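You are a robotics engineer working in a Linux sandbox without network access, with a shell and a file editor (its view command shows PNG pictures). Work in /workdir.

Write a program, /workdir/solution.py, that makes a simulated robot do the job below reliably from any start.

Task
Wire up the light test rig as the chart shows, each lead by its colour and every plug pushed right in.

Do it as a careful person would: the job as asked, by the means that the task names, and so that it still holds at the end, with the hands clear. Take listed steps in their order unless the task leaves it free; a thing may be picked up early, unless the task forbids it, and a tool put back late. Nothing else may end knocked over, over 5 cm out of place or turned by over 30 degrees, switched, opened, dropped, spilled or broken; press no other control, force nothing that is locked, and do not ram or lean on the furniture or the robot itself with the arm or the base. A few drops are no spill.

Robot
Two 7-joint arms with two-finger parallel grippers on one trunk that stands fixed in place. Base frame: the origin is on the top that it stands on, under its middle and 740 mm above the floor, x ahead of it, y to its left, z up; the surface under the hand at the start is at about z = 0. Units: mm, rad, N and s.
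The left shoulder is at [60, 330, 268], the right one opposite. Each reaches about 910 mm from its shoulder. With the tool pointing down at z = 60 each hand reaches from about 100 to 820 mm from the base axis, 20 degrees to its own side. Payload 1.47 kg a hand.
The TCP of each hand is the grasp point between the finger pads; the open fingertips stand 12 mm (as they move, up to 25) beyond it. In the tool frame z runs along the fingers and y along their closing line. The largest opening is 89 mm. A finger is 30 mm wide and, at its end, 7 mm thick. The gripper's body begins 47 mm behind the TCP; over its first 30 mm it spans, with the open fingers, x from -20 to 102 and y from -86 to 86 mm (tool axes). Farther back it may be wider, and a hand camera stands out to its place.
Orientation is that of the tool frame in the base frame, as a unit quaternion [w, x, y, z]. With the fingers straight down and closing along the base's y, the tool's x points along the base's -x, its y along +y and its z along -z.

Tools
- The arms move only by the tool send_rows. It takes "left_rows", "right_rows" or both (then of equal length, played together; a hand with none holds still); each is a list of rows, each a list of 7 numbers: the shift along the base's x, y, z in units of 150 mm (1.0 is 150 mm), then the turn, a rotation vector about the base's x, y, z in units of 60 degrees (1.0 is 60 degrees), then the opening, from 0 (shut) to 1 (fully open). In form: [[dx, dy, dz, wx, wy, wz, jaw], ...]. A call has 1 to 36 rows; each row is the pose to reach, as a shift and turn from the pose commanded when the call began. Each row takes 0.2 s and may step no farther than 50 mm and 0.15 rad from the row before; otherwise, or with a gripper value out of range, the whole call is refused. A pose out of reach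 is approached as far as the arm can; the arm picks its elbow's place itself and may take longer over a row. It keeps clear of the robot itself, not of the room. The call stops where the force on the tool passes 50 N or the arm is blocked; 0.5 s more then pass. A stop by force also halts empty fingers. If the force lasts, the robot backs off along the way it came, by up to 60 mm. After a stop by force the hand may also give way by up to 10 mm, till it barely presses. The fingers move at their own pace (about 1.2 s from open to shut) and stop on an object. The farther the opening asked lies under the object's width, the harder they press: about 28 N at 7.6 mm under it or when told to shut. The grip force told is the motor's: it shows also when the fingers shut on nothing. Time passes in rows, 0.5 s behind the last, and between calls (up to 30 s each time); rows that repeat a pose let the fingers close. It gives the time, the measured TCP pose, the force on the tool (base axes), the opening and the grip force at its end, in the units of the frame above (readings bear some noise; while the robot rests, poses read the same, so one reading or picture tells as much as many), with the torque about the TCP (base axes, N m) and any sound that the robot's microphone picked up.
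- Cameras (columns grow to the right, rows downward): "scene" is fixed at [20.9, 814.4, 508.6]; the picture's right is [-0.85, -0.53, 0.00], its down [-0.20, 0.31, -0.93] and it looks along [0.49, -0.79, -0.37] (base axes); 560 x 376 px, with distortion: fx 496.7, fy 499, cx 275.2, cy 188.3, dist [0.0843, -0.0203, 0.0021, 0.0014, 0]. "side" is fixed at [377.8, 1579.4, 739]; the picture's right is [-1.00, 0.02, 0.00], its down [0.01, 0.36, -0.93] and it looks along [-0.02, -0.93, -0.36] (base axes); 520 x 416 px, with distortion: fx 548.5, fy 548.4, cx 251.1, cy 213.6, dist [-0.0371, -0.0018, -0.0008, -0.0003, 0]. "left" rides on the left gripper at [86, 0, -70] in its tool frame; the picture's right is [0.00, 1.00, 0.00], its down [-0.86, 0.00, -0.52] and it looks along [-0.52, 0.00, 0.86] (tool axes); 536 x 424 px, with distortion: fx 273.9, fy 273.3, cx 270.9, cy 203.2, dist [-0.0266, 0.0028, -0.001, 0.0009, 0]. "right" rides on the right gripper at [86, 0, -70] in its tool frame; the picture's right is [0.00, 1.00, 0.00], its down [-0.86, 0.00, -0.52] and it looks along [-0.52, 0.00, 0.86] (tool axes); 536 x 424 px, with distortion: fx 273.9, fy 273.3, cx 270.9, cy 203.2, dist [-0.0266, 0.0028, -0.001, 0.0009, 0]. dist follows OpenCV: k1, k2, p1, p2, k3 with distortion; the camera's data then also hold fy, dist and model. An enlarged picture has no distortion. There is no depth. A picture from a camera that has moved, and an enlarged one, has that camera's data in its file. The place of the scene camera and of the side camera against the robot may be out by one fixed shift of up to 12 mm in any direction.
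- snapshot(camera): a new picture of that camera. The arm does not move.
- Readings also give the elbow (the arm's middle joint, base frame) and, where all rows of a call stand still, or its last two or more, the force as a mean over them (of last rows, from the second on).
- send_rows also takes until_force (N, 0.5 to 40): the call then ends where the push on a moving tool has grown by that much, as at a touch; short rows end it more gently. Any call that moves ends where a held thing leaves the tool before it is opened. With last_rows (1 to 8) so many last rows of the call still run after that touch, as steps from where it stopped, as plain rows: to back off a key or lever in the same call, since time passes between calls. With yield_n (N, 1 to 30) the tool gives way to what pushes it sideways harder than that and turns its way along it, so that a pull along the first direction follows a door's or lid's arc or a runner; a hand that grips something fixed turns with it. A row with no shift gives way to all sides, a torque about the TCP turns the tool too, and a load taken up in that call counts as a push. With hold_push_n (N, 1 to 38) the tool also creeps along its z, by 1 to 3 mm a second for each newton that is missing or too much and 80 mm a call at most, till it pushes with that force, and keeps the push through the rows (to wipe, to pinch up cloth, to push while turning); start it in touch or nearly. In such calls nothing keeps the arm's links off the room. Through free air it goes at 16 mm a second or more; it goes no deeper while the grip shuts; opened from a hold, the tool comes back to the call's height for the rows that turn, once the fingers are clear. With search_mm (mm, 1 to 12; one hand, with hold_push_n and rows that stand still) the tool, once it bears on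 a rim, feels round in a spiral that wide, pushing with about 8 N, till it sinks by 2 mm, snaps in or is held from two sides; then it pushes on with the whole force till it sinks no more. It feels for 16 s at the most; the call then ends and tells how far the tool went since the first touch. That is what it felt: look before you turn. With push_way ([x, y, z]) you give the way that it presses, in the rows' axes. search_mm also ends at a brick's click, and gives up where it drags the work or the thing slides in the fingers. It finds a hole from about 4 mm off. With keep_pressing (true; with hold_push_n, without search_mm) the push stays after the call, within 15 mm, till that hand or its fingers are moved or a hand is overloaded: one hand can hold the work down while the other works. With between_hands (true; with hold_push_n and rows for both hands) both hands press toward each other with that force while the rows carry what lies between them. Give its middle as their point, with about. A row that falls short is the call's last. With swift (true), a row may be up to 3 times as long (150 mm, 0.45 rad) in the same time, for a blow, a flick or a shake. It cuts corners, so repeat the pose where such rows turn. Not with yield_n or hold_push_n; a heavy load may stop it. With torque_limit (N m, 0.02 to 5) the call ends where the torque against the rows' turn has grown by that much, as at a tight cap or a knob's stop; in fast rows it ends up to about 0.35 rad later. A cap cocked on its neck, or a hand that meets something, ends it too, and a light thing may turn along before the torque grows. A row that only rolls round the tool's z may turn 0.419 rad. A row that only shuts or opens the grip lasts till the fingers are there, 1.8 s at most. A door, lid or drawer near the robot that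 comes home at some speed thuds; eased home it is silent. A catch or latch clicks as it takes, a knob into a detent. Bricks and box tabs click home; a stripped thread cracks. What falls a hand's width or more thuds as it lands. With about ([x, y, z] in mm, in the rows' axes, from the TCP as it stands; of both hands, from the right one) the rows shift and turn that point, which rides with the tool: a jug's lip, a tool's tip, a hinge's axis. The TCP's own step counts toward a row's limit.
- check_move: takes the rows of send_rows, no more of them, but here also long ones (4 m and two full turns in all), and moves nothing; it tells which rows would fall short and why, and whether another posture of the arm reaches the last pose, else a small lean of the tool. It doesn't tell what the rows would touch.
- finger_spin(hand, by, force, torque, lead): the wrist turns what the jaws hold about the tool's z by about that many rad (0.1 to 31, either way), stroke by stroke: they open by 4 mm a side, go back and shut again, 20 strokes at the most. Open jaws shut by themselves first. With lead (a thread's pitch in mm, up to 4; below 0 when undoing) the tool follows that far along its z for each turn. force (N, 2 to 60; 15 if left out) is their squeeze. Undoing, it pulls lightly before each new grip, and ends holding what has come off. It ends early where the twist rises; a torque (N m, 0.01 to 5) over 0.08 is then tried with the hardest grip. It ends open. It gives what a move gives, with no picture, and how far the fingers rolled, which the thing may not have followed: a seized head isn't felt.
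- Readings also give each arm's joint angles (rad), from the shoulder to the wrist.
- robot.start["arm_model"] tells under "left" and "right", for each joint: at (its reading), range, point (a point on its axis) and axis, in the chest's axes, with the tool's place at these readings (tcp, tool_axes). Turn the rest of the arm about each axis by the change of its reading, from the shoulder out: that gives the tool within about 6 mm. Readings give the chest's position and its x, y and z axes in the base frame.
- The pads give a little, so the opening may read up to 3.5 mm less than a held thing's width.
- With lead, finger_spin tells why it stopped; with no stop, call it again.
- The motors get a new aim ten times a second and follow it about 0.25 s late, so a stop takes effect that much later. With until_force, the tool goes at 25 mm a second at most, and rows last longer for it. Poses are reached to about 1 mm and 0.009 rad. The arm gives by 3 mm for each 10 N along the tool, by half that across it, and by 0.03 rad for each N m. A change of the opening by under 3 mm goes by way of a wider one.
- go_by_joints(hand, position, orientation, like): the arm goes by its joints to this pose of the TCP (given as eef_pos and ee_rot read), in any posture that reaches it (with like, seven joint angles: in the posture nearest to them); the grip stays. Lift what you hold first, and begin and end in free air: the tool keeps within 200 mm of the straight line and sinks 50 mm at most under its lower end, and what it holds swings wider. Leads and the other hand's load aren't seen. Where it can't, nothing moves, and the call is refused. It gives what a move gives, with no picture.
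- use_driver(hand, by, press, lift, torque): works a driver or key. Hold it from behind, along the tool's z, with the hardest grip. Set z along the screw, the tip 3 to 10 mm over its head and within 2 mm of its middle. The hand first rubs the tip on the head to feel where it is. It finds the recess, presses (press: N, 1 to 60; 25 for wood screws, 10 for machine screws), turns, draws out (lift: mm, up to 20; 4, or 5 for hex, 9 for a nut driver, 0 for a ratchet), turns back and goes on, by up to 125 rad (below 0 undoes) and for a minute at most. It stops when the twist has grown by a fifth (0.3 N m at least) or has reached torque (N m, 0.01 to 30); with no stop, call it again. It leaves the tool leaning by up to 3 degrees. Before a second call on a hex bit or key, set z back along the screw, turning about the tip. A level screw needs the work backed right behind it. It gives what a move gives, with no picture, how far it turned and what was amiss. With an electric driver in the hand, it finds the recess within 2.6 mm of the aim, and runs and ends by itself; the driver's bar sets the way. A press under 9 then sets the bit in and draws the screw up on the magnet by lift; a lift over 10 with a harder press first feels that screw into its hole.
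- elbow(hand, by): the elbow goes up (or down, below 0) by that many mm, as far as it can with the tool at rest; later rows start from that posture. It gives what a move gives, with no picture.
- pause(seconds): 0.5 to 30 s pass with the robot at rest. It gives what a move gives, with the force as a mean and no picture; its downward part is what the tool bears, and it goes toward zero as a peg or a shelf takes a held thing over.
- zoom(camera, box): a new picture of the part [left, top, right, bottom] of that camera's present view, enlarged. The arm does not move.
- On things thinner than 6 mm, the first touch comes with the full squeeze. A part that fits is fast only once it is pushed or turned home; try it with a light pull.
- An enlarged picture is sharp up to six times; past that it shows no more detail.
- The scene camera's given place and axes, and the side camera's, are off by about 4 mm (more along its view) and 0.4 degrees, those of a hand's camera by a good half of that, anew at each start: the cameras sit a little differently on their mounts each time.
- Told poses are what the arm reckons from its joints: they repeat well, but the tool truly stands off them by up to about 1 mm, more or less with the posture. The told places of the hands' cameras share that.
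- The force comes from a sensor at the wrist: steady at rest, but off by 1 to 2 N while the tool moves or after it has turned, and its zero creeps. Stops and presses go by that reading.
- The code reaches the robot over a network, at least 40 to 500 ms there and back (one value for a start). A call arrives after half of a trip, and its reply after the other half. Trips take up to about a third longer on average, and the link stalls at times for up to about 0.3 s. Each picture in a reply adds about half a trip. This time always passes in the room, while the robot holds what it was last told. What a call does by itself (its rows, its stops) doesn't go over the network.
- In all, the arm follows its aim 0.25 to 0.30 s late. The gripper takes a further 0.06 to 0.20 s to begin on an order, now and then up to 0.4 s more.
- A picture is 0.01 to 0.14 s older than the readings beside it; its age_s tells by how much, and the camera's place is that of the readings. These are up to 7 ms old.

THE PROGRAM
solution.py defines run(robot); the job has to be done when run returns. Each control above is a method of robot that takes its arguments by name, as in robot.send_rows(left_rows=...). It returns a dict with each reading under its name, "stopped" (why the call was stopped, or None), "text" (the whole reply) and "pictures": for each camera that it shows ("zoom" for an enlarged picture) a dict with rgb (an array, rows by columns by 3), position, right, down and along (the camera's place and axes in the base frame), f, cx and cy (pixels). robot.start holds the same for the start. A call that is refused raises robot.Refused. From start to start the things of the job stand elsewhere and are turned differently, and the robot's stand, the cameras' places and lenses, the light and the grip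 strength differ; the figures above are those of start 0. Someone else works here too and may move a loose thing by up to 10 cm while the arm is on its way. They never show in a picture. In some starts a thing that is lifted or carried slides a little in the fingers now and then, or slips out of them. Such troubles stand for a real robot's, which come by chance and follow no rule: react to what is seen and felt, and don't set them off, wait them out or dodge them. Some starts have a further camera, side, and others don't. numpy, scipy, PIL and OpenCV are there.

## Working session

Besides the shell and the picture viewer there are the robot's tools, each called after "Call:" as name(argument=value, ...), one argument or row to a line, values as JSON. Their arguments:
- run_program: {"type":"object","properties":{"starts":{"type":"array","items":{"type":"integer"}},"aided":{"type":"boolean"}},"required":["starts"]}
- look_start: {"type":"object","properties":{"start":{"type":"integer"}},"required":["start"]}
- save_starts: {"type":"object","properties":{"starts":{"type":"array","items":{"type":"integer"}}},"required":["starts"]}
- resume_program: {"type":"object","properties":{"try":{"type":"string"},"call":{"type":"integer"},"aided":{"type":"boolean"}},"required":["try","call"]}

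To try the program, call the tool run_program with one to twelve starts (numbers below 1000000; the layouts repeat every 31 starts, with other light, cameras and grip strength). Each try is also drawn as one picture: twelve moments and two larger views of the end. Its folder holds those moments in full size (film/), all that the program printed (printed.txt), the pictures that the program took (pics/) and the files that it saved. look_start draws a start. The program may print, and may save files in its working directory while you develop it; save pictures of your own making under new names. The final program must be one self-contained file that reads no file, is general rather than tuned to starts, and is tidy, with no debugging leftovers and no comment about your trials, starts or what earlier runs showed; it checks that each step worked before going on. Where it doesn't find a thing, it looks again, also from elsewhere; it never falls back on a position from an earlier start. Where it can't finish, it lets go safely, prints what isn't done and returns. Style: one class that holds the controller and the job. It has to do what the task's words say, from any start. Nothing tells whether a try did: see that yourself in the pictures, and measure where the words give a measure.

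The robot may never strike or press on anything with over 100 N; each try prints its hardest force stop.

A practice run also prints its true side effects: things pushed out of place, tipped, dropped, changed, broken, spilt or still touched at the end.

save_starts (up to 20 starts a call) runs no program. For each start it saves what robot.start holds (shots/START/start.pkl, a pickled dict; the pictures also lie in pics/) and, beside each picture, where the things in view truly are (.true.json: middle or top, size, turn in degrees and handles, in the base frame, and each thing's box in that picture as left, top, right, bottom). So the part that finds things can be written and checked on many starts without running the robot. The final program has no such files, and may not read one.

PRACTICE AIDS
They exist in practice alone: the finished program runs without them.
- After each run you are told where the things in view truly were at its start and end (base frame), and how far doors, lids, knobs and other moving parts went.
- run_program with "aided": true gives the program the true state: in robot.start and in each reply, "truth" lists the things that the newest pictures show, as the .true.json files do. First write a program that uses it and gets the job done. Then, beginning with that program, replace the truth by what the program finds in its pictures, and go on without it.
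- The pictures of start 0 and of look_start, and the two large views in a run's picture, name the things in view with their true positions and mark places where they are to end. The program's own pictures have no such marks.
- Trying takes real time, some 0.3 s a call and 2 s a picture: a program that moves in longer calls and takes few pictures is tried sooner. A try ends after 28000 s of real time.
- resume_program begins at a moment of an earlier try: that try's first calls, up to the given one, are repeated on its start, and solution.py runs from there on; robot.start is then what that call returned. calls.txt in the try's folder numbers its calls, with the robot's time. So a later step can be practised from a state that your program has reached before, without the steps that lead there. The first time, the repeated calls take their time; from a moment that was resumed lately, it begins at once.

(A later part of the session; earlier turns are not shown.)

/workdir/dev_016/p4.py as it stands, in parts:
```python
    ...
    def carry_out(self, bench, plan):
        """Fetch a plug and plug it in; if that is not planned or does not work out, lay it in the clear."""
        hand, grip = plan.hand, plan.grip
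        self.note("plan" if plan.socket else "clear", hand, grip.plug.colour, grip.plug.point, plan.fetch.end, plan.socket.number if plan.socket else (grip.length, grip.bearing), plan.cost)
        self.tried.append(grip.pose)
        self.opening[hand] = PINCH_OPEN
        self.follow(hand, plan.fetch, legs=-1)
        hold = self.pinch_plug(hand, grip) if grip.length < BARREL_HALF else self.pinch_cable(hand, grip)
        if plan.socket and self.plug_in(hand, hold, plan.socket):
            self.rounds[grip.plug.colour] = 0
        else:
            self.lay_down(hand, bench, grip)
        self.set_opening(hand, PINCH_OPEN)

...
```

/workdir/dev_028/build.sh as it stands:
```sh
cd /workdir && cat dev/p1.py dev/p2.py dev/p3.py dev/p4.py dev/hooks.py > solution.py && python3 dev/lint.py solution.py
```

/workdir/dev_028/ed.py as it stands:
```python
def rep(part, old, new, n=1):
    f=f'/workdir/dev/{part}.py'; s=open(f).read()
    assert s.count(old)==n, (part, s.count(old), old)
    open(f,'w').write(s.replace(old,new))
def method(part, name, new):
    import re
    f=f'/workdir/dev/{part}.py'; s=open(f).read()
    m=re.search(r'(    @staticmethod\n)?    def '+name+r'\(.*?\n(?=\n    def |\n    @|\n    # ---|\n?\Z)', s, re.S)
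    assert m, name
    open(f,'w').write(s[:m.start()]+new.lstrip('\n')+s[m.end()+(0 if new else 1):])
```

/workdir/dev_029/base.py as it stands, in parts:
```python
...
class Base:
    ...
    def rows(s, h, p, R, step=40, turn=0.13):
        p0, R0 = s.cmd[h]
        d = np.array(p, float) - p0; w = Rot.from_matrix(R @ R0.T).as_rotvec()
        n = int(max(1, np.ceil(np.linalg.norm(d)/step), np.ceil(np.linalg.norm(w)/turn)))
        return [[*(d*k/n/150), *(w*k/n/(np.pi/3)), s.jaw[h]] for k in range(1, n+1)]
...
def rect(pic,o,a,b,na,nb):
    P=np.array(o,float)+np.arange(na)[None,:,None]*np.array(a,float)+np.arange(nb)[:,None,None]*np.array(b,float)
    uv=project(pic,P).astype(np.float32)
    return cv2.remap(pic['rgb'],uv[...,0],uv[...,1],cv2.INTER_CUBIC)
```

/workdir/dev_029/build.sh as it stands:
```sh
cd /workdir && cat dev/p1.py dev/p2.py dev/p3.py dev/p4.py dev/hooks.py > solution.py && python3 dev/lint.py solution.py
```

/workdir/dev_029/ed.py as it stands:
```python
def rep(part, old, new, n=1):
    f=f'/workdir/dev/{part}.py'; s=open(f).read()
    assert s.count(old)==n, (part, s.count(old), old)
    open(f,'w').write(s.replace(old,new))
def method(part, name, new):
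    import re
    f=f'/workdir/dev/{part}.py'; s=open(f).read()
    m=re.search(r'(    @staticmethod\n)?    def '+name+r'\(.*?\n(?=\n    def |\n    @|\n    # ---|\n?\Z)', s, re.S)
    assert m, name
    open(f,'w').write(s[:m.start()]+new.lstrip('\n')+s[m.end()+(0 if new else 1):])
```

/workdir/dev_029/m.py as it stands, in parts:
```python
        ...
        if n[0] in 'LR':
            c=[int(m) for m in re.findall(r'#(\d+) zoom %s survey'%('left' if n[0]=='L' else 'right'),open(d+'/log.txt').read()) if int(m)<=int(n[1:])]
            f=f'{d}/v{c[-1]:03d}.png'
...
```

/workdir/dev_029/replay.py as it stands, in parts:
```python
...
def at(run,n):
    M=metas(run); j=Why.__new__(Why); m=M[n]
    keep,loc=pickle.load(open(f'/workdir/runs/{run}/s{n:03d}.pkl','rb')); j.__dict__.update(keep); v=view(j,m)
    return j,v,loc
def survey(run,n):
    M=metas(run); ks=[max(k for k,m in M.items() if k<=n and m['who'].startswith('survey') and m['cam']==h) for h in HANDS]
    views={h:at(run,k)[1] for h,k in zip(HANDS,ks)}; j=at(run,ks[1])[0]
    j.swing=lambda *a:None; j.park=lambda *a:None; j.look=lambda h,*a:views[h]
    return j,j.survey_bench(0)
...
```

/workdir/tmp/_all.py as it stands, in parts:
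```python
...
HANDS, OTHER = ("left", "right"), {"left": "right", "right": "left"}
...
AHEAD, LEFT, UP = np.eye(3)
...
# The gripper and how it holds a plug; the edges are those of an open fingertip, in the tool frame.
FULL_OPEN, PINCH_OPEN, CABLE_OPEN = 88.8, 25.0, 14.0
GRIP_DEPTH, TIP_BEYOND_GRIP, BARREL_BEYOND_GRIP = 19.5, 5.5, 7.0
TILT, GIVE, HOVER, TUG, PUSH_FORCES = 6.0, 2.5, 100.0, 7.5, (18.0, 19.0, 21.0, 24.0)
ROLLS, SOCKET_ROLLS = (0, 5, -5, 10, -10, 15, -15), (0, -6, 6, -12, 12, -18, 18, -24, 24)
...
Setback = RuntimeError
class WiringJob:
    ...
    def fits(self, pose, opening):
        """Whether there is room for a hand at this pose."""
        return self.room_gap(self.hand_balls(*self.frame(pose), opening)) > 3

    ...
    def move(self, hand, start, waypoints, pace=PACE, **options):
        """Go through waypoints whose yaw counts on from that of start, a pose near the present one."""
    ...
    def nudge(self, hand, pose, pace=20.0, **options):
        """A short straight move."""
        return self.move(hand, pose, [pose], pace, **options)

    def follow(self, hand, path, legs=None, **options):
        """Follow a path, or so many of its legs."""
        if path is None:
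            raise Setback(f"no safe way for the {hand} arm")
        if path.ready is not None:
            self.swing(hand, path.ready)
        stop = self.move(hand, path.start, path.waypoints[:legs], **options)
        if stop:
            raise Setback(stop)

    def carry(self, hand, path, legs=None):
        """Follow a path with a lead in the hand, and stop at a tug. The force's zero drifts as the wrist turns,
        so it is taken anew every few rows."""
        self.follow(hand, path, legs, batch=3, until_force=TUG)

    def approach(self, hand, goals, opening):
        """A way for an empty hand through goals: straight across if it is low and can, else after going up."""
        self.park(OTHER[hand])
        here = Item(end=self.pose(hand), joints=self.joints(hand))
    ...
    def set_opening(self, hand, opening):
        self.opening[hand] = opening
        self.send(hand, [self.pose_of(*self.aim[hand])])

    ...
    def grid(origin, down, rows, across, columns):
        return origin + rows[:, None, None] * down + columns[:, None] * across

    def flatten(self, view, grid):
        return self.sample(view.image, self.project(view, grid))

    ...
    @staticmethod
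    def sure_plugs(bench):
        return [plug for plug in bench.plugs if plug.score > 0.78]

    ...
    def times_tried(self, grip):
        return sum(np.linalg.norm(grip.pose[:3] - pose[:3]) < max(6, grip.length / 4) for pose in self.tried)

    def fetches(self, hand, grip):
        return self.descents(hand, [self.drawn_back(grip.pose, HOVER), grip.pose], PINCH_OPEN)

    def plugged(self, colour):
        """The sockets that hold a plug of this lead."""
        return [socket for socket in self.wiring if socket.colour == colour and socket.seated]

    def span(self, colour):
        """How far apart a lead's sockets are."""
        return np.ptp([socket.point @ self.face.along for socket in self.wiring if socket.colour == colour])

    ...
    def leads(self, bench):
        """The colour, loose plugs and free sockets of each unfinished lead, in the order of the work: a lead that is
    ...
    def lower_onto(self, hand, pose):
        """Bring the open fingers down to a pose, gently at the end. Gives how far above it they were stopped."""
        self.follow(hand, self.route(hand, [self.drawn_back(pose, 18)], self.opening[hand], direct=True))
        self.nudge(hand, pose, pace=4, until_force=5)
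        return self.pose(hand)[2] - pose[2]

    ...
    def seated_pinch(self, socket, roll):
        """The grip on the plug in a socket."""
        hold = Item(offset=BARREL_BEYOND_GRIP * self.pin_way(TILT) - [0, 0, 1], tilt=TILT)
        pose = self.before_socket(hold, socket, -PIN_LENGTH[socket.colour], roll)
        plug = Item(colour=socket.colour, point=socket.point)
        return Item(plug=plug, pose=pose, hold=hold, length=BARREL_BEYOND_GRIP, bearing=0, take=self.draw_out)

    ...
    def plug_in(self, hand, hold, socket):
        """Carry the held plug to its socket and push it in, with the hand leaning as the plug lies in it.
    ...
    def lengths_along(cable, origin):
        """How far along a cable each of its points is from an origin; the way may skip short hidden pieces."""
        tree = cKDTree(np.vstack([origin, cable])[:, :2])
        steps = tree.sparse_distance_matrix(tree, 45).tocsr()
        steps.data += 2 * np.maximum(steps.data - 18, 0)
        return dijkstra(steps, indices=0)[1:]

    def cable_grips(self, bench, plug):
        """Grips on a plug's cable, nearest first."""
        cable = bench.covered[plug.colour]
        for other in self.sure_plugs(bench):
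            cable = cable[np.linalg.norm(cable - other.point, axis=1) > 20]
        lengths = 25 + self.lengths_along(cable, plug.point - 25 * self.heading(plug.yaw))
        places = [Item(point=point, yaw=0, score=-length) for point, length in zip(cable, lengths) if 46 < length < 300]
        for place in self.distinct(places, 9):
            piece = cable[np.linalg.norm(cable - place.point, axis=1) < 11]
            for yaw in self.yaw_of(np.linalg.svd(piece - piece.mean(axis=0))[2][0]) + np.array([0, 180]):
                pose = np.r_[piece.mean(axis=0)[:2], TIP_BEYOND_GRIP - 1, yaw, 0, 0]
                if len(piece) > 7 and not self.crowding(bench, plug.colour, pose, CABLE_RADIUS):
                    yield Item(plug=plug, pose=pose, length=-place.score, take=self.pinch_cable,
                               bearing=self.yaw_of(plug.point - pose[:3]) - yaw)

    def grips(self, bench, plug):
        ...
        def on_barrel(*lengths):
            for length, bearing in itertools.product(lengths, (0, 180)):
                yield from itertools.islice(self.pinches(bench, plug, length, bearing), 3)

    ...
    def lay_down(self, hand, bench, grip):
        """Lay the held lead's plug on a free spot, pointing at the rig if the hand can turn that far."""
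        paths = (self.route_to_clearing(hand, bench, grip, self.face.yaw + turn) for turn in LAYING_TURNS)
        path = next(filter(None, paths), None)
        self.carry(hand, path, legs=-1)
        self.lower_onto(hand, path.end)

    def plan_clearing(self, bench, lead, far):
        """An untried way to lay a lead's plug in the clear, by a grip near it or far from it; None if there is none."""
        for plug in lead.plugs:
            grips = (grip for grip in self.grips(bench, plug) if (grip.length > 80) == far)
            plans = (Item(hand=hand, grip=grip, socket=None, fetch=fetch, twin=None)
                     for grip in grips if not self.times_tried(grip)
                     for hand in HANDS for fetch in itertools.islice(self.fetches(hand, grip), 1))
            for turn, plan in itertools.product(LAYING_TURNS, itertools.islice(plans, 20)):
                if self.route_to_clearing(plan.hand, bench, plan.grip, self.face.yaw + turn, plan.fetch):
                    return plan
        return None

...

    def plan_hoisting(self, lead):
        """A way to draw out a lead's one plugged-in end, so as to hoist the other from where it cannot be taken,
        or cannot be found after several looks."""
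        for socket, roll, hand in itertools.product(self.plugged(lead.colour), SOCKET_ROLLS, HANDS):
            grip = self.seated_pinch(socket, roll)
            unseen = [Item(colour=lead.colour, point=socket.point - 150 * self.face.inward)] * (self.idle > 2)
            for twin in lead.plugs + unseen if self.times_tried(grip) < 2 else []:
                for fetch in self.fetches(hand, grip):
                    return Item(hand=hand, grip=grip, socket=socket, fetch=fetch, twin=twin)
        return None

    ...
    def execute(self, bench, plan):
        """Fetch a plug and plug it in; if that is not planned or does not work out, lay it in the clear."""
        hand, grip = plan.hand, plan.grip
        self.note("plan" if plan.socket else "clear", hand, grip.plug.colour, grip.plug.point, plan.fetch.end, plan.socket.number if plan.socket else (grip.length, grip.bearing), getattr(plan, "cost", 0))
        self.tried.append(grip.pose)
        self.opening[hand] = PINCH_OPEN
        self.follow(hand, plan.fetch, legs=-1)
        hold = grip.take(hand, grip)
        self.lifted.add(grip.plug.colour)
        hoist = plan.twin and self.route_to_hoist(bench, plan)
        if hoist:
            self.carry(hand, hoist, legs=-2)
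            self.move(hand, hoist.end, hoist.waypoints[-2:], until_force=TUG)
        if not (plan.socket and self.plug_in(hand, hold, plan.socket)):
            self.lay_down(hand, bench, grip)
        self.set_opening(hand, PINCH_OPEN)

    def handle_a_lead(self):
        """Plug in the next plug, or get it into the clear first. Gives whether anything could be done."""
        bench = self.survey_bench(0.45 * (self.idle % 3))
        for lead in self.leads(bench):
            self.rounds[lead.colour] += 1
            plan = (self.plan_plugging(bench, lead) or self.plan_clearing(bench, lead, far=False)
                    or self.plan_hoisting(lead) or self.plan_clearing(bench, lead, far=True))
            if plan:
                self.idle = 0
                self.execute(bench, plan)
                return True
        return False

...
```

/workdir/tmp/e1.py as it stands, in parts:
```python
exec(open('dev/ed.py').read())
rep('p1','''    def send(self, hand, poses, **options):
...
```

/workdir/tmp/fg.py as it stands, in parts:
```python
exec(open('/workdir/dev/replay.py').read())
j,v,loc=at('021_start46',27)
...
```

View /workdir/tmp/a.png

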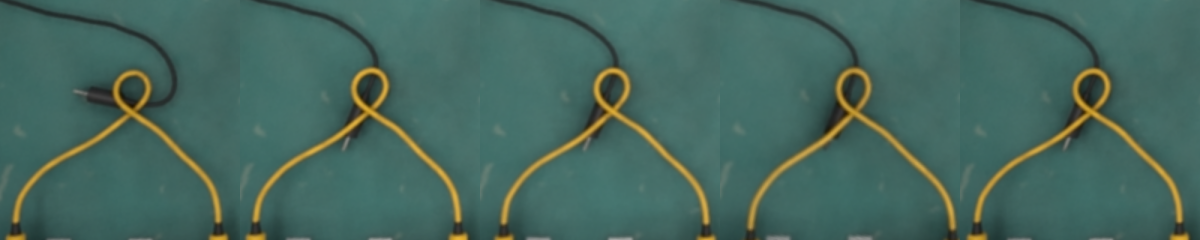

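```bash
cd /workdir && cat > tmp/e2.py <<'EOF'
exec(open('dev/ed.py').read())
method('p1','carry','''
    def carry(self, hand, path, legs=None):
        """Follow a path with a lead in the hand, and give way at a tug. The force's zero drifts as the wrist turns,
        so it is taken anew every few rows."""
        if self.move(hand, path.start, path.waypoints[:legs], batch=3, until_force=TUG):
            self.nudge(hand, self.trail[hand][-2], until_force=2 * TUG)
            raise Setback("the lead was caught on something, or slipped")
''')
rep('p1','FULL_OPEN, PINCH_OPEN, CABLE_OPEN = 88.8, 25.0, 14.0','FULL_OPEN, WIDE_OPEN, PINCH_OPEN, CABLE_OPEN = 88.8, 44.0, 25.0, 14.0')
rep('p4','''        self.carry(hand, path, legs=-1)
        self.lower_onto(hand, path.end)
''','''        if path is None:
            raise Setback(f"there is no room to lay the {grip.plug.colour} plug in the clear")
        self.carry(hand, path, legs=-1)
        self.lower_onto(hand, path.end)
        self.set_opening(hand, WIDE_OPEN if self.fits(path.end, FULL_OPEN) else PINCH_OPEN)
''')
rep('p4','''        if not (plan.socket and self.plug_in(hand, hold, plan.socket)):
            self.lay_down(hand, bench, grip)
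        self.set_opening(hand, PINCH_OPEN)
''','''        if plan.socket and self.plug_in(hand, hold, plan.socket):
            self.set_opening(hand, PINCH_OPEN)
        else:
            self.lay_down(hand, bench, grip)
''')
rep('p4','''    def cable_grips(self, bench, plug):''','''    def loose_ends(self, bench, lead):
        """A lead's loose plugs. If its second one does not show clearly after several looks, the place where its cable
        goes out of sight stands in for that."""
        yield from lead.plugs
        if self.rounds[lead.colour] > 4 and not self.sure_plugs(lead):
            for socket in self.plugged(lead.colour):
                cable = np.vstack([socket.point - 60 * self.face.inward, bench.covered[lead.colour]])
                lengths = np.nan_to_num(self.lengths_along(cable, socket.point - 30 * self.face.inward), posinf=0)
                yield Item(colour=lead.colour, point=cable[lengths.argmax()], yaw=0.0, score=0.0)

    def cable_grips(self, bench, plug):''')
rep('p4','''            for length, bearing in itertools.product(lengths, (0, 180)):''','''            for length, bearing in itertools.product(lengths if plug.score else (), (0, 180)):''')
rep('p4','''        for plug in lead.plugs:
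            grips = (grip for grip in self.grips(bench, plug) if (grip.length > 80) == far)''','''        near = max(80, self.span(lead.colour) / 2)
        for plug in self.loose_ends(bench, lead):
            grips = (grip for grip in self.grips(bench, plug) if (grip.length > near) == far)''')
method('p4','plan_hoisting','''
    def plan_hoisting(self, bench, lead):
        """A way to draw out a lead's one plugged-in end, so as to hoist the other from where it cannot be taken."""
        for socket, roll, hand in itertools.product(self.plugged(lead.colour), SOCKET_ROLLS, HANDS):
            grip = self.seated_pinch(socket, roll)
            for twin in self.loose_ends(bench, lead) if self.times_tried(grip) < 2 else []:
                for fetch in self.fetches(hand, grip):
                    return Item(hand=hand, grip=grip, socket=socket, fetch=fetch, twin=twin)
        return None
''')
rep('p4','self.plan_hoisting(lead)','self.plan_hoisting(bench, lead)')
rep('p4','''    def sure_plugs(bench):
        return [plug for plug in bench.plugs if plug.score > 0.78]''','''    def sure_plugs(seen):
        return [plug for plug in seen.plugs if plug.score > 0.78]''')
EOF
python3 tmp/e2.py && sh dev/build.sh; cat > tmp/hid.py <<'EOF'
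exec(open('dev/replay.py').read())
import re,glob
for n in (237,243,249):
    j,b=survey('029_start71',n); j.rounds['black']=6; j.tried=[]
    lead=[l for l in j.leads(b) if l.colour=='black'][0]
    print([p.point for p in j.loose_ends(b,lead)]); p=j.plan_clearing(b,lead,False); print(p and (p.hand,p.grip.pose,p.grip.length))
E=[]
for d in sorted(glob.glob('/workdir/runs/029_start*')):
    run=d.split('/')[-1]; L=open(d+'/log.txt').read(); o=[]
    for m in re.finditer(r'#(\d+) [^\n]*\n   \* bench',L):
        j,b=survey(run,int(m.group(1)))
        for lead in j.leads(b):
            if len(lead.sockets)==1 and j.sure_plugs(lead):
                real=lead.plugs[0]; lead.plugs=[]; j.rounds[lead.colour]=9
                o.append(f'{lead.colour[:3]}{np.linalg.norm(next(j.loose_ends(b,lead)).point-real.point):.0f}')
    print(run,*o)
EOF
python3 tmp/hid.py
```

```text
[array([364. ,  46. ,   6.9])]
('left', array([275.48,  65.04,   4.5 ,  41.  ,   0.  ,   0.  ]), np.float64(96.54756279118554))
[array([364. ,  48. ,   6.9])]
('left', array([275.36,  64.82,   4.5 ,  40.2 ,   0.  ,   0.  ]), np.float64(96.32407064666111))
[array([354. ,  58. ,   6.9])]
('left', array([275.48,  65.04,   4.5 ,  41.  ,   0.  ,   0.  ]), np.float64(82.45200583213307))
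029_start125 blu16 yel17 red17 bla21 bla23
029_start133 red16 blu17 yel18 yel19 bla23 bla23 bla25 bla16 bla8 bla67
029_start164 red17 blu16 yel16 bla20 bla20 bla26
029_start166 red17 yel18 yel18 yel18 yel81 blu16 bla14
029_start168 red17 yel17 blu15 blu16 bla266
029_start187 blu16 yel18 red17 red17 bla17 bla26 bla25 bla27
029_start193 blu16 yel16 red17 bla222 bla217 yel16 bla167 bla166
029_start222 red18 blu17 yel15 bla23
029_start46 red17 yel17 blu17 bla20
029_start71 red17 blu16 yel18 bla17 bla79
029_start72 red17 blu15 yel17 bla21 bla18 bla22 bla22 bla19
029_start76 red17 red17 red17 yel16 blu16 bla23
```

Call:
run_program(
  starts=[249,255,257,262,259,258,288,280,286,250,71,193],
  aided=true,
)

```text
start 249: the program ran to its end; ended at 830 s after 406 calls; force stops 0; side effects: none; picture: runs/030_start249/film.png
truly, at the start (base frame, mm): red lead middle [191.0, -207.0, 3.0]; red plug middle [210.0, -102.0, 7.0], turned -22.0 degrees; red plug middle [248.0, -116.0, 7.0], turned -21.0 degrees; yellow lead middle [413.0, 216.0, 3.0]; yellow plug middle [359.0, 126.0, 7.0], turned -25.0 degrees; yellow plug middle [395.0, 109.0, 7.0], turned -24.0 degrees; blue lead middle [301.0, -199.0, 3.0]; blue plug middle [345.0, -99.0, 7.0], turned 147.0 degrees; blue plug middle [378.0, -122.0, 7.0], turned -35.0 degrees; black lead middle [275.0, 208.0, 2.0]; black plug middle [306.0, 42.0, 7.0], turned 17.0 degrees; black plug middle [344.0, 54.0, 7.0], turned 17.0 degrees; red link plug middle [275.0, 458.0, 26.0], turned -90.0 degrees; cartridge fuse middle [328.0, 454.0, 19.0], turned -90.0 degrees; cartridge fuse middle [373.0, 454.0, 19.0], turned -90.0 degrees; red link plug middle [225.0, 458.0, 26.0], turned -90.0 degrees
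truly, at the end (base frame, mm): red lead middle [344.0, 235.0, 21.0]; red plug middle [441.0, 310.0, 42.0], turned 64.0 degrees; red plug middle [441.0, 160.0, 43.0], turned 104.0 degrees; yellow lead middle [359.0, 22.0, 23.0]; yellow plug middle [441.0, 100.0, 43.0], turned 75.0 degrees; yellow plug middle [441.0, -60.0, 42.0], turned -59.0 degrees; blue lead middle [341.0, -234.0, 22.0]; blue plug middle [443.0, -180.0, 42.0], turned -93.0 degrees; blue plug middle [443.0, -290.0, 42.0], turned 87.0 degrees; black lead middle [324.0, -153.0, 22.0]; black plug middle [443.0, 40.0, 42.0], turned -90.0 degrees; black plug middle [443.0, -350.0, 42.0], turned -92.0 degrees
Setback: something is in the fingers' way beside the red lead.
Setback: the black plug is not where it was seen.
Setback: something is in the fingers' way beside the black lead.

start 255: the program ran to its end; ended at 697 s after 349 calls; force stops 0; side effects: none; picture: runs/030_start255/film.png
truly, at the start (base frame, mm): red lead middle [181.0, -155.0, 3.0]; red plug middle [175.0, -48.0, 7.0], turned -8.0 degrees; red plug middle [215.0, -54.0, 7.0], turned -8.0 degrees; yellow lead middle [418.0, 285.0, 3.0]; yellow plug middle [382.0, 190.0, 7.0], turned -20.0 degrees; yellow plug middle [420.0, 176.0, 7.0], turned -10.0 degrees; blue lead middle [417.0, -199.0, 3.0]; blue plug middle [378.0, -100.0, 7.0], turned -163.0 degrees; blue plug middle [416.0, -88.0, 7.0], turned 17.0 degrees; black lead middle [310.0, 146.0, 2.0]; black plug middle [315.0, -22.0, 7.0], turned 8.0 degrees; black plug middle [354.0, -17.0, 7.0], turned 8.0 degrees
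truly, at the end (base frame, mm): red lead middle [343.0, 236.0, 23.0]; red plug middle [441.0, 310.0, 42.0], turned 87.0 degrees; red plug middle [441.0, 160.0, 42.0], turned 91.0 degrees; yellow lead middle [371.0, 8.0, 24.0]; yellow plug middle [441.0, 100.0, 42.0], turned 86.0 degrees; yellow plug middle [441.0, -60.0, 42.0], turned 88.0 degrees; blue lead middle [350.0, -238.0, 21.0]; blue plug middle [443.0, -290.0, 42.0], turned -90.0 degrees; blue plug middle [443.0, -180.0, 42.0], turned -89.0 degrees; black lead middle [318.0, -158.0, 19.0]; black plug middle [443.0, -350.0, 42.0], turned 105.0 degrees; black plug middle [443.0, 40.0, 42.0], turned 89.0 degrees
Setback: something is in the fingers' way beside the black lead.

start 257: the program ran to its end; ended at 857 s after 390 calls; force stops 0; side effects: none; picture: runs/030_start257/film.png
truly, at the start (base frame, mm): red lead middle [222.0, -44.0, 3.0]; red plug middle [154.0, 39.0, 7.0], turned -151.0 degrees; red plug middle [189.0, 58.0, 7.0], turned 29.0 degrees; yellow lead middle [416.0, 122.0, 3.0]; yellow plug middle [380.0, 22.0, 7.0], turned -9.0 degrees; yellow plug middle [419.0, 16.0, 7.0], turned -179.0 degrees; blue lead middle [316.0, -143.0, 3.0]; blue plug middle [271.0, -44.0, 7.0], turned -165.0 degrees; blue plug middle [309.0, -34.0, 7.0], turned 13.0 degrees; black lead middle [338.0, 216.0, 2.0]; black plug middle [283.0, 57.0, 7.0], turned -12.0 degrees; black plug middle [322.0, 49.0, 7.0], turned -13.0 degrees
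truly, at the end (base frame, mm): red lead middle [343.0, 286.0, 23.0]; red plug middle [441.0, 360.0, 42.0], turned -85.0 degrees; red plug middle [441.0, 210.0, 42.0], turned 94.0 degrees; yellow lead middle [358.0, 71.0, 28.0]; yellow plug middle [441.0, 150.0, 42.0], turned 82.0 degrees; yellow plug middle [441.0, -10.0, 42.0], turned 90.0 degrees; blue lead middle [340.0, -185.0, 24.0]; blue plug middle [443.0, -130.0, 42.0], turned -89.0 degrees; blue plug middle [443.0, -240.0, 42.0], turned 57.0 degrees; black lead middle [321.0, -112.0, 15.0]; black plug middle [443.0, -300.0, 42.0], turned 92.0 degrees; black plug middle [443.0, 90.0, 42.0], turned 89.0 degrees

start 262: the program ran to its end; ended at 805 s after 325 calls; force stops 0; side effects: none; picture: runs/030_start262/film.png
truly, at the start (base frame, mm): red lead middle [126.0, -55.0, 3.0]; red plug middle [168.0, 44.0, 7.0], turned -35.0 degrees; red plug middle [201.0, 21.0, 7.0], turned -34.0 degrees; yellow lead middle [367.0, 236.0, 3.0]; yellow plug middle [360.0, 131.0, 7.0], turned 6.0 degrees; yellow plug middle [400.0, 133.0, 7.0], turned -179.0 degrees; blue lead middle [422.0, -135.0, 3.0]; blue plug middle [397.0, -37.0, 7.0], turned -159.0 degrees; blue plug middle [434.0, -23.0, 7.0], turned 21.0 degrees; black lead middle [340.0, 331.0, 3.0]; black plug middle [247.0, 188.0, 7.0], turned -27.0 degrees; black plug middle [283.0, 176.0, 7.0], turned 162.0 degrees; cartridge fuse middle [373.0, 554.0, 19.0], turned -90.0 degrees; cartridge fuse middle [328.0, 554.0, 19.0], turned -90.0 degrees; red link plug middle [275.0, 558.0, 26.0], turned -90.0 degrees; cartridge fuse middle [373.0, 626.0, 19.0], turned -90.0 degrees
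truly, at the end (base frame, mm): red lead middle [345.0, 343.0, 22.0]; red plug middle [441.0, 410.0, 42.0], turned -87.0 degrees; red plug middle [440.0, 260.0, 43.0], turned 94.0 degrees; yellow lead middle [359.0, 121.0, 22.0]; yellow plug middle [441.0, 200.0, 42.0], turned -89.0 degrees; yellow plug middle [441.0, 40.0, 42.0], turned 87.0 degrees; blue lead middle [352.0, -138.0, 21.0]; blue plug middle [443.0, -190.0, 42.0], turned 88.0 degrees; blue plug middle [443.0, -80.0, 42.0], turned -93.0 degrees; black lead middle [319.0, -61.0, 17.0]; black plug middle [443.0, -250.0, 42.0], turned 85.0 degrees; black plug middle [443.0, 140.0, 42.0], turned 89.0 degrees
Setback: something is in the fingers' way beside the red plug.
Setback: something is in the fingers' way beside the red plug.
Setback: something is in the fingers' way beside the red plug.

start 259: the program ran to its end; ended at 685 s after 286 calls; force stops 0; side effects: none; picture: runs/030_start259/film.png
truly, at the start (base frame, mm): red lead middle [225.0, -292.0, 3.0]; red plug middle [214.0, -185.0, 7.0], turned -6.0 degrees; red plug middle [254.0, -189.0, 7.0], turned -5.0 degrees; yellow lead middle [333.0, 135.0, 4.0]; yellow plug middle [350.0, 27.0, 7.0], turned -161.0 degrees; yellow plug middle [386.0, 47.0, 7.0], turned -159.0 degrees; blue lead middle [387.0, -284.0, 3.0]; blue plug middle [374.0, -176.0, 7.0], turned 178.0 degrees; blue plug middle [414.0, -179.0, 7.0], turned -4.0 degrees; black lead middle [289.0, 148.0, 3.0]; black plug middle [190.0, 11.0, 7.0], turned -30.0 degrees; black plug middle [227.0, -9.0, 7.0], turned -29.0 degrees
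truly, at the end (base frame, mm): red lead middle [343.0, 186.0, 24.0]; red plug middle [441.0, 260.0, 42.0], turned -97.0 degrees; red plug middle [441.0, 110.0, 42.0], turned 92.0 degrees; yellow lead middle [346.0, -28.0, 21.0]; yellow plug middle [441.0, -110.0, 42.0], turned -86.0 degrees; yellow plug middle [441.0, 50.0, 42.0], turned 87.0 degrees; blue lead middle [350.0, -286.0, 21.0]; blue plug middle [443.0, -340.0, 42.0], turned 88.0 degrees; blue plug middle [443.0, -230.0, 42.0], turned 94.0 degrees; black lead middle [340.0, -208.0, 20.0]; black plug middle [443.0, -400.0, 42.0], turned -90.0 degrees; black plug middle [443.0, -10.0, 42.0], turned 90.0 degrees

start 258: the program ran to its end; ended at 1820 s after 809 calls; force stops 0; side effects: none; picture: runs/030_start258/film.png
truly, at the start (base frame, mm): red lead middle [247.0, -267.0, 3.0]; red plug middle [259.0, -160.0, 7.0], turned -18.0 degrees; red plug middle [297.0, -172.0, 7.0], turned -17.0 degrees; yellow lead middle [344.0, 78.0, 3.0]; yellow plug middle [374.0, -24.0, 7.0], turned 27.0 degrees; yellow plug middle [410.0, -6.0, 7.0], turned 24.0 degrees; blue lead middle [307.0, -155.0, 3.0]; blue plug middle [275.0, -56.0, 7.0], turned 148.0 degrees; blue plug middle [309.0, -77.0, 7.0], turned -31.0 degrees; black lead middle [286.0, 195.0, 2.0]; black plug middle [231.0, 35.0, 7.0], turned -12.0 degrees; black plug middle [270.0, 27.0, 7.0], turned -12.0 degrees; cartridge fuse middle [373.0, 454.0, 19.0], turned -90.0 degrees; cartridge fuse middle [328.0, 454.0, 19.0], turned -90.0 degrees; red link plug middle [275.0, 458.0, 26.0], turned -90.0 degrees; red link plug middle [225.0, 458.0, 26.0], turned -90.0 degrees
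truly, at the end (base frame, mm): red lead middle [319.0, 228.0, 24.0]; red plug middle [438.0, 310.0, 41.0], turned -88.0 degrees; red plug middle [328.0, 178.0, 7.0], turned 83.0 degrees; yellow lead middle [355.0, 19.0, 27.0]; yellow plug middle [440.0, 100.0, 43.0], turned 78.0 degrees; yellow plug middle [441.0, -60.0, 42.0], turned 89.0 degrees; blue lead middle [351.0, -263.0, 22.0]; blue plug middle [443.0, -180.0, 42.0], turned 97.0 degrees; blue plug middle [443.0, -290.0, 42.0], turned -102.0 degrees; black lead middle [317.0, -158.0, 18.0]; black plug middle [443.0, -350.0, 42.0], turned 91.0 degrees; black plug middle [443.0, 40.0, 42.0], turned 90.0 degrees
Setback: something is in the fingers' way beside the red plug.
Setback: something is in the fingers' way beside the red plug.
Setback: the lead was caught on something, or slipped.
Setback: something is in the fingers' way beside the red plug.
Setback: something is in the fingers' way beside the red lead.
Setback: something is in the fingers' way beside the red plug.
Setback: something is in the fingers' way beside the red plug.
Setback: something is in the fingers' way beside the red lead.
Setback: something is in the fingers' way beside the red plug.
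Setback: something is in the fingers' way beside the red plug.
Setback: something is in the fingers' way beside the red lead.
Setback: the lead was caught on something, or slipped.
Setback: the red lead is not where it was seen.
Setback: something is in the fingers' way beside the red lead.
Setback: something is in the fingers' way beside the red lead.
Setback: something is in the fingers' way beside the red lead.
Setback: something is in the fingers' way beside the red lead.
Setback: something is in the fingers' way beside the red lead.
Setback: something is in the fingers' way beside the red lead.
Not done: the red plug is not in socket 3 from the left.

start 288: the program ran to its end; ended at 802 s after 368 calls; force stops 0; side effects: none; picture: runs/030_start288/film.png
truly, at the start (base frame, mm): red lead middle [222.0, -44.0, 3.0]; red plug middle [154.0, 39.0, 7.0], turned -151.0 degrees; red plug middle [189.0, 58.0, 7.0], turned 28.0 degrees; yellow lead middle [416.0, 122.0, 3.0]; yellow plug middle [380.0, 22.0, 7.0], turned -9.0 degrees; yellow plug middle [419.0, 15.0, 7.0], turned -179.0 degrees; blue lead middle [316.0, -143.0, 3.0]; blue plug middle [271.0, -44.0, 7.0], turned -165.0 degrees; blue plug middle [309.0, -34.0, 7.0], turned 13.0 degrees; black lead middle [338.0, 216.0, 2.0]; black plug middle [283.0, 57.0, 7.0], turned -12.0 degrees; black plug middle [322.0, 48.0, 7.0], turned -13.0 degrees; cartridge fuse middle [374.0, 504.0, 19.0], turned -90.0 degrees; cartridge fuse middle [329.0, 504.0, 19.0], turned -90.0 degrees; red link plug middle [275.0, 508.0, 26.0], turned -90.0 degrees; cartridge fuse middle [374.0, 576.0, 19.0], turned -90.0 degrees
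truly, at the end (base frame, mm): red lead middle [343.0, 286.0, 23.0]; red plug middle [441.0, 360.0, 42.0], turned 88.0 degrees; red plug middle [441.0, 210.0, 43.0], turned 96.0 degrees; yellow lead middle [358.0, 71.0, 23.0]; yellow plug middle [441.0, 150.0, 42.0], turned 43.0 degrees; yellow plug middle [441.0, -10.0, 42.0], turned -93.0 degrees; blue lead middle [340.0, -185.0, 21.0]; blue plug middle [443.0, -130.0, 42.0], turned -89.0 degrees; blue plug middle [443.0, -240.0, 42.0], turned 86.0 degrees; black lead middle [319.0, -104.0, 19.0]; black plug middle [443.0, -300.0, 42.0], turned -100.0 degrees; black plug middle [443.0, 90.0, 42.0], turned 91.0 degrees

start 280: the program ran to its end; ended at 911 s after 418 calls; force stops 0; side effects: none; picture: runs/030_start280/film.png
truly, at the start (base frame, mm): red lead middle [191.0, -207.0, 3.0]; red plug middle [210.0, -102.0, 7.0], turned -22.0 degrees; red plug middle [248.0, -116.0, 7.0], turned -21.0 degrees; yellow lead middle [413.0, 216.0, 3.0]; yellow plug middle [359.0, 126.0, 7.0], turned -25.0 degrees; yellow plug middle [395.0, 109.0, 7.0], turned -24.0 degrees; blue lead middle [301.0, -199.0, 3.0]; blue plug middle [345.0, -99.0, 7.0], turned 147.0 degrees; blue plug middle [378.0, -122.0, 7.0], turned -35.0 degrees; black lead middle [275.0, 208.0, 2.0]; black plug middle [306.0, 42.0, 7.0], turned 17.0 degrees; black plug middle [344.0, 54.0, 7.0], turned 17.0 degrees; cartridge fuse middle [373.0, 454.0, 19.0], turned -90.0 degrees; cartridge fuse middle [328.0, 454.0, 19.0], turned -90.0 degrees; red link plug middle [275.0, 458.0, 26.0], turned -90.0 degrees; red link plug middle [225.0, 458.0, 26.0], turned -90.0 degrees
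truly, at the end (base frame, mm): red lead middle [344.0, 234.0, 22.0]; red plug middle [441.0, 310.0, 42.0], turned -86.0 degrees; red plug middle [440.0, 160.0, 43.0], turned 102.0 degrees; yellow lead middle [347.0, 17.0, 24.0]; yellow plug middle [441.0, -60.0, 42.0], turned 60.0 degrees; yellow plug middle [441.0, 100.0, 41.0], turned 97.0 degrees; blue lead middle [340.0, -235.0, 23.0]; blue plug middle [443.0, -180.0, 42.0], turned -91.0 degrees; blue plug middle [443.0, -290.0, 42.0], turned -77.0 degrees; black lead middle [316.0, -166.0, 17.0]; black plug middle [443.0, -350.0, 42.0], turned 118.0 degrees; black plug middle [443.0, 40.0, 42.0], turned 93.0 degrees
Setback: something is in the fingers' way beside the red plug.
Setback: something is in the fingers' way beside the red plug.
Setback: something is in the fingers' way beside the red plug.
Setback: something is in the fingers' way beside the red plug.
Setback: the fingers did not close on the black plug alone.
Setback: something is in the fingers' way beside the black plug.
Setback: something is in the fingers' way beside the black plug.
Setback: something is in the fingers' way beside the black lead.

start 286: the program ran to its end; ended at 872 s after 432 calls; force stops 0; side effects: none; picture: runs/030_start286/film.png
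truly, at the start (base frame, mm): red lead middle [181.0, -155.0, 3.0]; red plug middle [175.0, -48.0, 7.0], turned -8.0 degrees; red plug middle [215.0, -54.0, 7.0], turned -8.0 degrees; yellow lead middle [418.0, 285.0, 3.0]; yellow plug middle [382.0, 190.0, 7.0], turned -20.0 degrees; yellow plug middle [420.0, 176.0, 7.0], turned -10.0 degrees; blue lead middle [417.0, -199.0, 3.0]; blue plug middle [378.0, -100.0, 7.0], turned -163.0 degrees; blue plug middle [416.0, -88.0, 7.0], turned 17.0 degrees; black lead middle [310.0, 146.0, 2.0]; black plug middle [315.0, -22.0, 7.0], turned 8.0 degrees; black plug middle [354.0, -17.0, 7.0], turned 8.0 degrees; cartridge fuse middle [374.0, 454.0, 19.0], turned -90.0 degrees; cartridge fuse middle [329.0, 454.0, 19.0], turned -90.0 degrees; red link plug middle [275.0, 458.0, 26.0], turned -90.0 degrees; red link plug middle [225.0, 458.0, 26.0], turned -90.0 degrees
truly, at the end (base frame, mm): red lead middle [343.0, 236.0, 23.0]; red plug middle [441.0, 310.0, 42.0], turned 86.0 degrees; red plug middle [441.0, 160.0, 42.0], turned 93.0 degrees; yellow lead middle [361.0, 21.0, 23.0]; yellow plug middle [441.0, 100.0, 42.0], turned 133.0 degrees; yellow plug middle [441.0, -60.0, 42.0], turned 91.0 degrees; blue lead middle [351.0, -238.0, 21.0]; blue plug middle [443.0, -290.0, 42.0], turned 74.0 degrees; blue plug middle [443.0, -180.0, 42.0], turned 89.0 degrees; black lead middle [316.0, -155.0, 17.0]; black plug middle [443.0, -350.0, 42.0], turned 119.0 degrees; black plug middle [443.0, 40.0, 42.0], turned 92.0 degrees
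Setback: something is in the fingers' way beside the black plug.
Setback: something is in the fingers' way beside the black plug.

start 250: the program ran to its end; ended at 762 s after 341 calls; force stops 0; side effects: none; picture: runs/030_start250/film.png
truly, at the start (base frame, mm): red lead middle [168.0, -135.0, 3.0]; red plug middle [134.0, -34.0, 7.0], turned -172.0 degrees; red plug middle [174.0, -28.0, 7.0], turned 8.0 degrees; yellow lead middle [353.0, 198.0, 3.0]; yellow plug middle [327.0, 94.0, 7.0], turned -4.0 degrees; yellow plug middle [367.0, 92.0, 7.0], turned -174.0 degrees; blue lead middle [351.0, -186.0, 3.0]; blue plug middle [369.0, -78.0, 7.0], turned 162.0 degrees; blue plug middle [406.0, -92.0, 7.0], turned -20.0 degrees; black lead middle [237.0, 49.0, 2.0]; black plug middle [212.0, -117.0, 7.0], turned -2.0 degrees; black plug middle [252.0, -119.0, 7.0], turned -2.0 degrees
truly, at the end (base frame, mm): red lead middle [343.0, 187.0, 23.0]; red plug middle [441.0, 260.0, 42.0], turned 91.0 degrees; red plug middle [441.0, 110.0, 42.0], turned 93.0 degrees; yellow lead middle [345.0, -30.0, 23.0]; yellow plug middle [441.0, -110.0, 42.0], turned 70.0 degrees; yellow plug middle [441.0, 50.0, 43.0], turned 82.0 degrees; blue lead middle [342.0, -285.0, 27.0]; blue plug middle [443.0, -340.0, 42.0], turned -69.0 degrees; blue plug middle [443.0, -230.0, 42.0], turned -83.0 degrees; black lead middle [315.0, -207.0, 17.0]; black plug middle [443.0, -400.0, 42.0], turned -89.0 degrees; black plug middle [443.0, -10.0, 42.0], turned 31.0 degrees

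start 71: the program ran to its end; ended at 817 s after 392 calls; force stops 0; side effects: none; picture: runs/030_start71/film.png
truly, at the start (base frame, mm): red lead middle [222.0, -44.0, 3.0]; red plug middle [154.0, 39.0, 7.0], turned -151.0 degrees; red plug middle [189.0, 58.0, 7.0], turned 28.0 degrees; yellow lead middle [416.0, 122.0, 3.0]; yellow plug middle [380.0, 22.0, 7.0], turned -9.0 degrees; yellow plug middle [419.0, 15.0, 7.0], turned -179.0 degrees; blue lead middle [316.0, -143.0, 3.0]; blue plug middle [271.0, -44.0, 7.0], turned -165.0 degrees; blue plug middle [309.0, -34.0, 7.0], turned 13.0 degrees; black lead middle [338.0, 216.0, 2.0]; black plug middle [283.0, 57.0, 7.0], turned -12.0 degrees; black plug middle [322.0, 48.0, 7.0], turned -13.0 degrees
truly, at the end (base frame, mm): red lead middle [343.0, 286.0, 24.0]; red plug middle [441.0, 360.0, 42.0], turned 103.0 degrees; red plug middle [441.0, 210.0, 42.0], turned 94.0 degrees; yellow lead middle [357.0, 75.0, 22.0]; yellow plug middle [441.0, 150.0, 42.0], turned 32.0 degrees; yellow plug middle [441.0, -10.0, 42.0], turned -85.0 degrees; blue lead middle [340.0, -181.0, 23.0]; blue plug middle [443.0, -130.0, 42.0], turned -90.0 degrees; blue plug middle [443.0, -240.0, 42.0], turned 88.0 degrees; black lead middle [320.0, -115.0, 16.0]; black plug middle [443.0, -300.0, 42.0], turned 92.0 degrees; black plug middle [443.0, 90.0, 42.0], turned 85.0 degrees
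Setback: the black plug is not where it was seen.
Setback: something is in the fingers' way beside the black plug.
Setback: something is in the fingers' way beside the black lead.

start 193: the program ran to its end; ended at 942 s after 457 calls; force stops 0; side effects: none; picture: runs/030_start193/film.png
truly, at the start (base frame, mm): red lead middle [181.0, -155.0, 3.0]; red plug middle [175.0, -48.0, 7.0], turned -8.0 degrees; red plug middle [215.0, -54.0, 7.0], turned -8.0 degrees; yellow lead middle [418.0, 285.0, 3.0]; yellow plug middle [382.0, 190.0, 7.0], turned -20.0 degrees; yellow plug middle [420.0, 176.0, 7.0], turned -10.0 degrees; blue lead middle [417.0, -199.0, 3.0]; blue plug middle [378.0, -100.0, 7.0], turned -163.0 degrees; blue plug middle [416.0, -88.0, 7.0], turned 17.0 degrees; black lead middle [310.0, 146.0, 2.0]; black plug middle [315.0, -22.0, 7.0], turned 8.0 degrees; black plug middle [354.0, -17.0, 7.0], turned 8.0 degrees; cartridge fuse middle [374.0, 454.0, 19.0], turned -90.0 degrees; cartridge fuse middle [329.0, 454.0, 19.0], turned -90.0 degrees; red link plug middle [275.0, 458.0, 26.0], turned -90.0 degrees
truly, at the end (base frame, mm): red lead middle [343.0, 235.0, 23.0]; red plug middle [441.0, 310.0, 42.0], turned -24.0 degrees; red plug middle [441.0, 160.0, 42.0], turned 94.0 degrees; yellow lead middle [353.0, 37.0, 25.0]; yellow plug middle [441.0, -60.0, 42.0], turned -90.0 degrees; yellow plug middle [441.0, 100.0, 42.0], turned 94.0 degrees; blue lead middle [351.0, -238.0, 20.0]; blue plug middle [443.0, -290.0, 42.0], turned -89.0 degrees; blue plug middle [443.0, -180.0, 42.0], turned -85.0 degrees; black lead middle [388.0, -138.0, 21.0]; black plug middle [443.0, 40.0, 42.0], turned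 -69.0 degrees; black plug middle [443.0, -350.0, 42.0], turned 94.0 degrees
Setback: the lead was caught on something, or slipped.
Setback: something is in the fingers' way beside the black plug.
Setback: something is in the fingers' way beside the black plug.
Setback: the lead was caught on something, or slipped.
```

```bash
cd /workdir; python3 dev/sum.py 030 258 | sed "s/something is in the fingers' way beside the/WAY/" | cut -c1-170; grep -E "heard:[^']*(pop|thud)|left the" runs/030_start*/log.txt | grep -v draw_out| cut -c1-200
```

```text
== 030_start258
#31 plan left red [258 -161 6] [256 -167 7 75 6 0] 1 22 z7.5 H73/0.5 S75 PT9.2(0.10 1.1)
#54 clear right red [258 5 6] [255 -10 7 -100 6 0] (-16 0) 0 z7.5
#73 plan left red [155 134 6] [160 129 7 135 6 0] 3 27 z- #76 SETBACK WAY red plug
#80 plan left red [155 134 6] [160 129 7 135 6 0] 3 27 z- #83 SETBACK WAY red plug
#89 clear left red [155 136 6] [186 134 4 67 0 0] (46 110) 0 #103 SETBACK the lead was caught on something, or slipped <pop, thud#106> 1F0.0
#118 plan left red [375 206 6] [368 205 7 10 6 0] 1 14 z7.5 H70/0.02 S76 PT10.5(0.12 0.7)
#136 plan right red [209 115 6] [212 121 7 -115 6 0] 3 24 z- #139 SETBACK WAY red plug
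#143 plan left blue [309 -80 6] [306 -86 7 60 6 0] 9 16 z7.5 H73/0.3 S66 PT14.3(-0.4 1.1)
#163 plan left blue [284 -72 6] [280 -78 7 60 6 0] 8 16 z7.5 H70/-0.4 S72 PT14.6(-0.01 0.7)
#183 plan right yellow [375 -24 6] [372 -18 7 -60 6 0] 4 16 z7.5 #189 hoist [411.5 -8.0 6.9] [273.4 -74.9 0.00] -63.57 H72/-0.7 S87 PT12.1(-0.18 0.6)
#207 plan right yellow [266 -24 6] [269 -18 7 -115 6 0] 6 23 z7.5 H75/-0.3 S80 PT12.0(0.04 0.5)
#229 plan right black [227 35 6] [228 42 7 -105 6 0] 10 25 z7.5 H70/-0.3 S68 PT16.4(-0.3 0.9)
#251 clear left black [288 4 6] [273 57 4 8 0 0] (65 -83) 0
#271 clear left black [275 -9 6] [242 -42 4 60 0 0] (47 -14) 0
#287 plan left black [288 -50 6] [281 -51 7 10 6 0] 5 12 z7.5 H59/0.5 S68 PT13.4(0.02 0.8)
#306 clear right red [222 118 6] [211 162 4 -135 0 0] (71 -301) 0 #311 SETBACK WAY red lead
#315 plan right red [227 116 6] [230 122 7 -120 6 0] 3 24 z- #318 SETBACK WAY red plug
#322 plan right red [227 116 6] [230 122 7 -120 6 0] 3 24 z- #325 SETBACK WAY red plug
#331 clear right red [227 116 6] [224 111 7 -120 6 0] (-6 0) 0 z7.5
#351 clear left red [266 77 6] [260 115 4 58 0 0] (46 -140) 0 #354 SETBACK WAY red lead
#358 clear left red [266 77 6] [269 132 4 63 0 0] (66 -157) 0
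#376 clear left red [285 187 6] [260 191 4 -16 0 0] (72 6) 0
#393 plan left red [453 309 42] [432 309 41 -0 6 0] 1 0 <pop#399> #399 hoist [291.5 193.0 6.9] [228.5 120.1 0.00] -60 H72/-0.7 S75 PT8.8(-0.03 1.2)
#420 plan left red [453 310 42] [432 310 41 -0 6 0] 1 0 <pop#426> #426 hoist [224.0 215.5 6.9] [213.5 120.1 0.00] -60 H70/-4.1 S75 PT9.4(-0.19 1.6)
#445 clear right red [233 197 6] [252 216 4 -121 0 0] (77 -374) 0
#465 clear left red [275 224 6] [273 208 7 -95 6 0] (-16 0) 0 z- #468 SETBACK WAY red plug
#475 clear right red [273 227 6] [248 234 4 -37 0 0] (64 21) 0
#490 clear right red [281 221 6] [227 269 4 -118 0 0] (127 -283) 0
#506 clear right red [246 176 6] [224 208 4 94 0 0] (81 -148) 0
#523 clear right red [252 199 6] [255 183 7 -80 6 0] (-16 0) 0 z- #526 SETBACK WAY red plug
#530 clear right red [252 199 6] [210 229 4 -78 0 0] (87 42) 0 #535 SETBACK WAY red lead
#539 clear right red [252 199 6] [263 286 4 19 0 0] (155 -116) 0
#555 clear left red [294 224 6] [293 326 4 31 0 0] (189 -120) 0 #565 SETBACK the lead was caught on something, or slipped <thud#568>
#571 clear left red [368 212 6] [352 239 4 104 0 0] (104 -164) 0 #574 SETBACK the red lead is not where it was seen
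#578 clear right red [368 212 6] [322 203 4 38 0 0] (46 -26) 0 #583 SETBACK WAY red lead
#587 clear left red [372 211 6] [388 211 7 -0 6 0] (-16 0) 0 z7.5
#604 clear left red [305 188 6] [291 246 4 -3 0 0] (84 -72) 0
#620 clear left red [324 178 6] [291 172 4 -25 0 0] (71 35) 0
#635 clear left red [329 203 6] [311 249 4 19 0 0] (53 -87) 0 #640 SETBACK WAY red lead
#644 clear right red [323 203 6] [336 194 7 -35 6 0] (-16 0) 0 z10.7
#660 clear left red [302 143 6] [270 148 4 -45 0 0] (54 36) 0
#675 clear right red [312 190 6] [276 177 4 -20 0 0] (56 39) 0
#690 clear left red [345 134 6] [308 140 4 -42 0 0] (65 33) 0
#705 clear left red [317 202 6] [282 192 4 -26 0 0] (52 42) 0 #722 idle 1
#728 clear left red [312 149 6] [284 154 4 -45 0 0] (50 35) 0
#743 clear right red [329 197 6] [275 191 4 -36 0 0] (68 42) 0 #748 SETBACK WAY red lead
#752 clear right red [332 196 6] [299 177 4 -24 0 0] (49 53) 0 #755 SETBACK WAY red lead
#759 clear left red [332 196 6] [347 191 7 -15 6 0] (-16 0) 0 z7.5
#774 clear left red [288 145 6] [260 163 4 110 0 0] (46 -143) 0
#790 clear right red [318 172 6] [275 179 4 -45 0 0] (46 35) 0 #795 SETBACK WAY red lead
#801 clear left red [324 172 6] [289 165 4 -43 0 0] (46 53) 0 #806 SETBACK WAY red lead #806 TIME LIMIT 
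 t=1819.7 (3019
runs/030_start193/log.txt:#242 t=543.4 (1030) left park<let_go n=15 [254.8 44.8 549.2 64.6 -0.5 -0.11] F[0.00 0.10 0.10] w24.8 q[0.9 -0.10 0.10 1.1 0.00 2.1 -1.1] ['heard: pop']
runs/030_start258/log.txt:#106 t=202.0 (342) left park<let_go n=13 [252.2 43.3 548.8 178.6 0.11 0.3] F[-0.20 0.10 -0.20] w24.5 q[-0.10 -0.20 0.9 1.1 0.20 2.2 0.8] ['heard: pop, thud']
runs/030_start258/log.txt:#568 t=1309.4 (2242) left park<let_go n=14 [396.1 247.2 552.1 30.5 0.2 -0.06] F[-0.5 0.10 0.10] w24.8 q[0.9 -0.10 -0.5 1.1 -0.10 2.2 -2.3] ['heard: thud']
```

```bash
cd /workdir && cat > dev/rect.py <<'EOF'
# usage: rect.py RUN START hand x0 y0 size cols n1,n2,...  : rectified survey crops
exec(open('/workdir/dev/replay.py').read())
import re
run=f'{sys.argv[1]}_start{sys.argv[2]}'; hand=sys.argv[3]; x0,y0,S,cols=map(int,sys.argv[4:8])
L=open(f'/workdir/runs/{run}/log.txt').read(); c=[int(n) for n in re.findall(r'#(\d+) zoom %s survey'%hand,L)]
ims=[]; px=1000//cols
for n in map(int,sys.argv[8].split(',')):
    k=max(m for m in c if m<=n); j,v,loc=at(run,k); t=np.linspace(0,S,px)
    im=np.clip(np.nan_to_num(np.exp(j.flatten(v,j.grid(np.array([x0,y0,6.9]),AHEAD,t,LEFT,t)))-4),0,255).astype(np.uint8)[...,::-1].copy()
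    cv2.putText(im,str(n),(3,14),0,0.5,(255,255,255),1); ims.append(im)
ims+=[ims[0]*0]*(-len(ims)%cols)
cv2.imwrite('/workdir/tmp/a.png',np.vstack([np.hstack(ims[i:i+cols]) for i in range(0,len(ims),cols)]))
EOF
python3 dev/rect.py 030 258 left 100 -20 380 5 54,73,118,136,306,351,376,393,420,445,465,506,555,571,604,620,660,705,743,801
```

```text
(no output)
```

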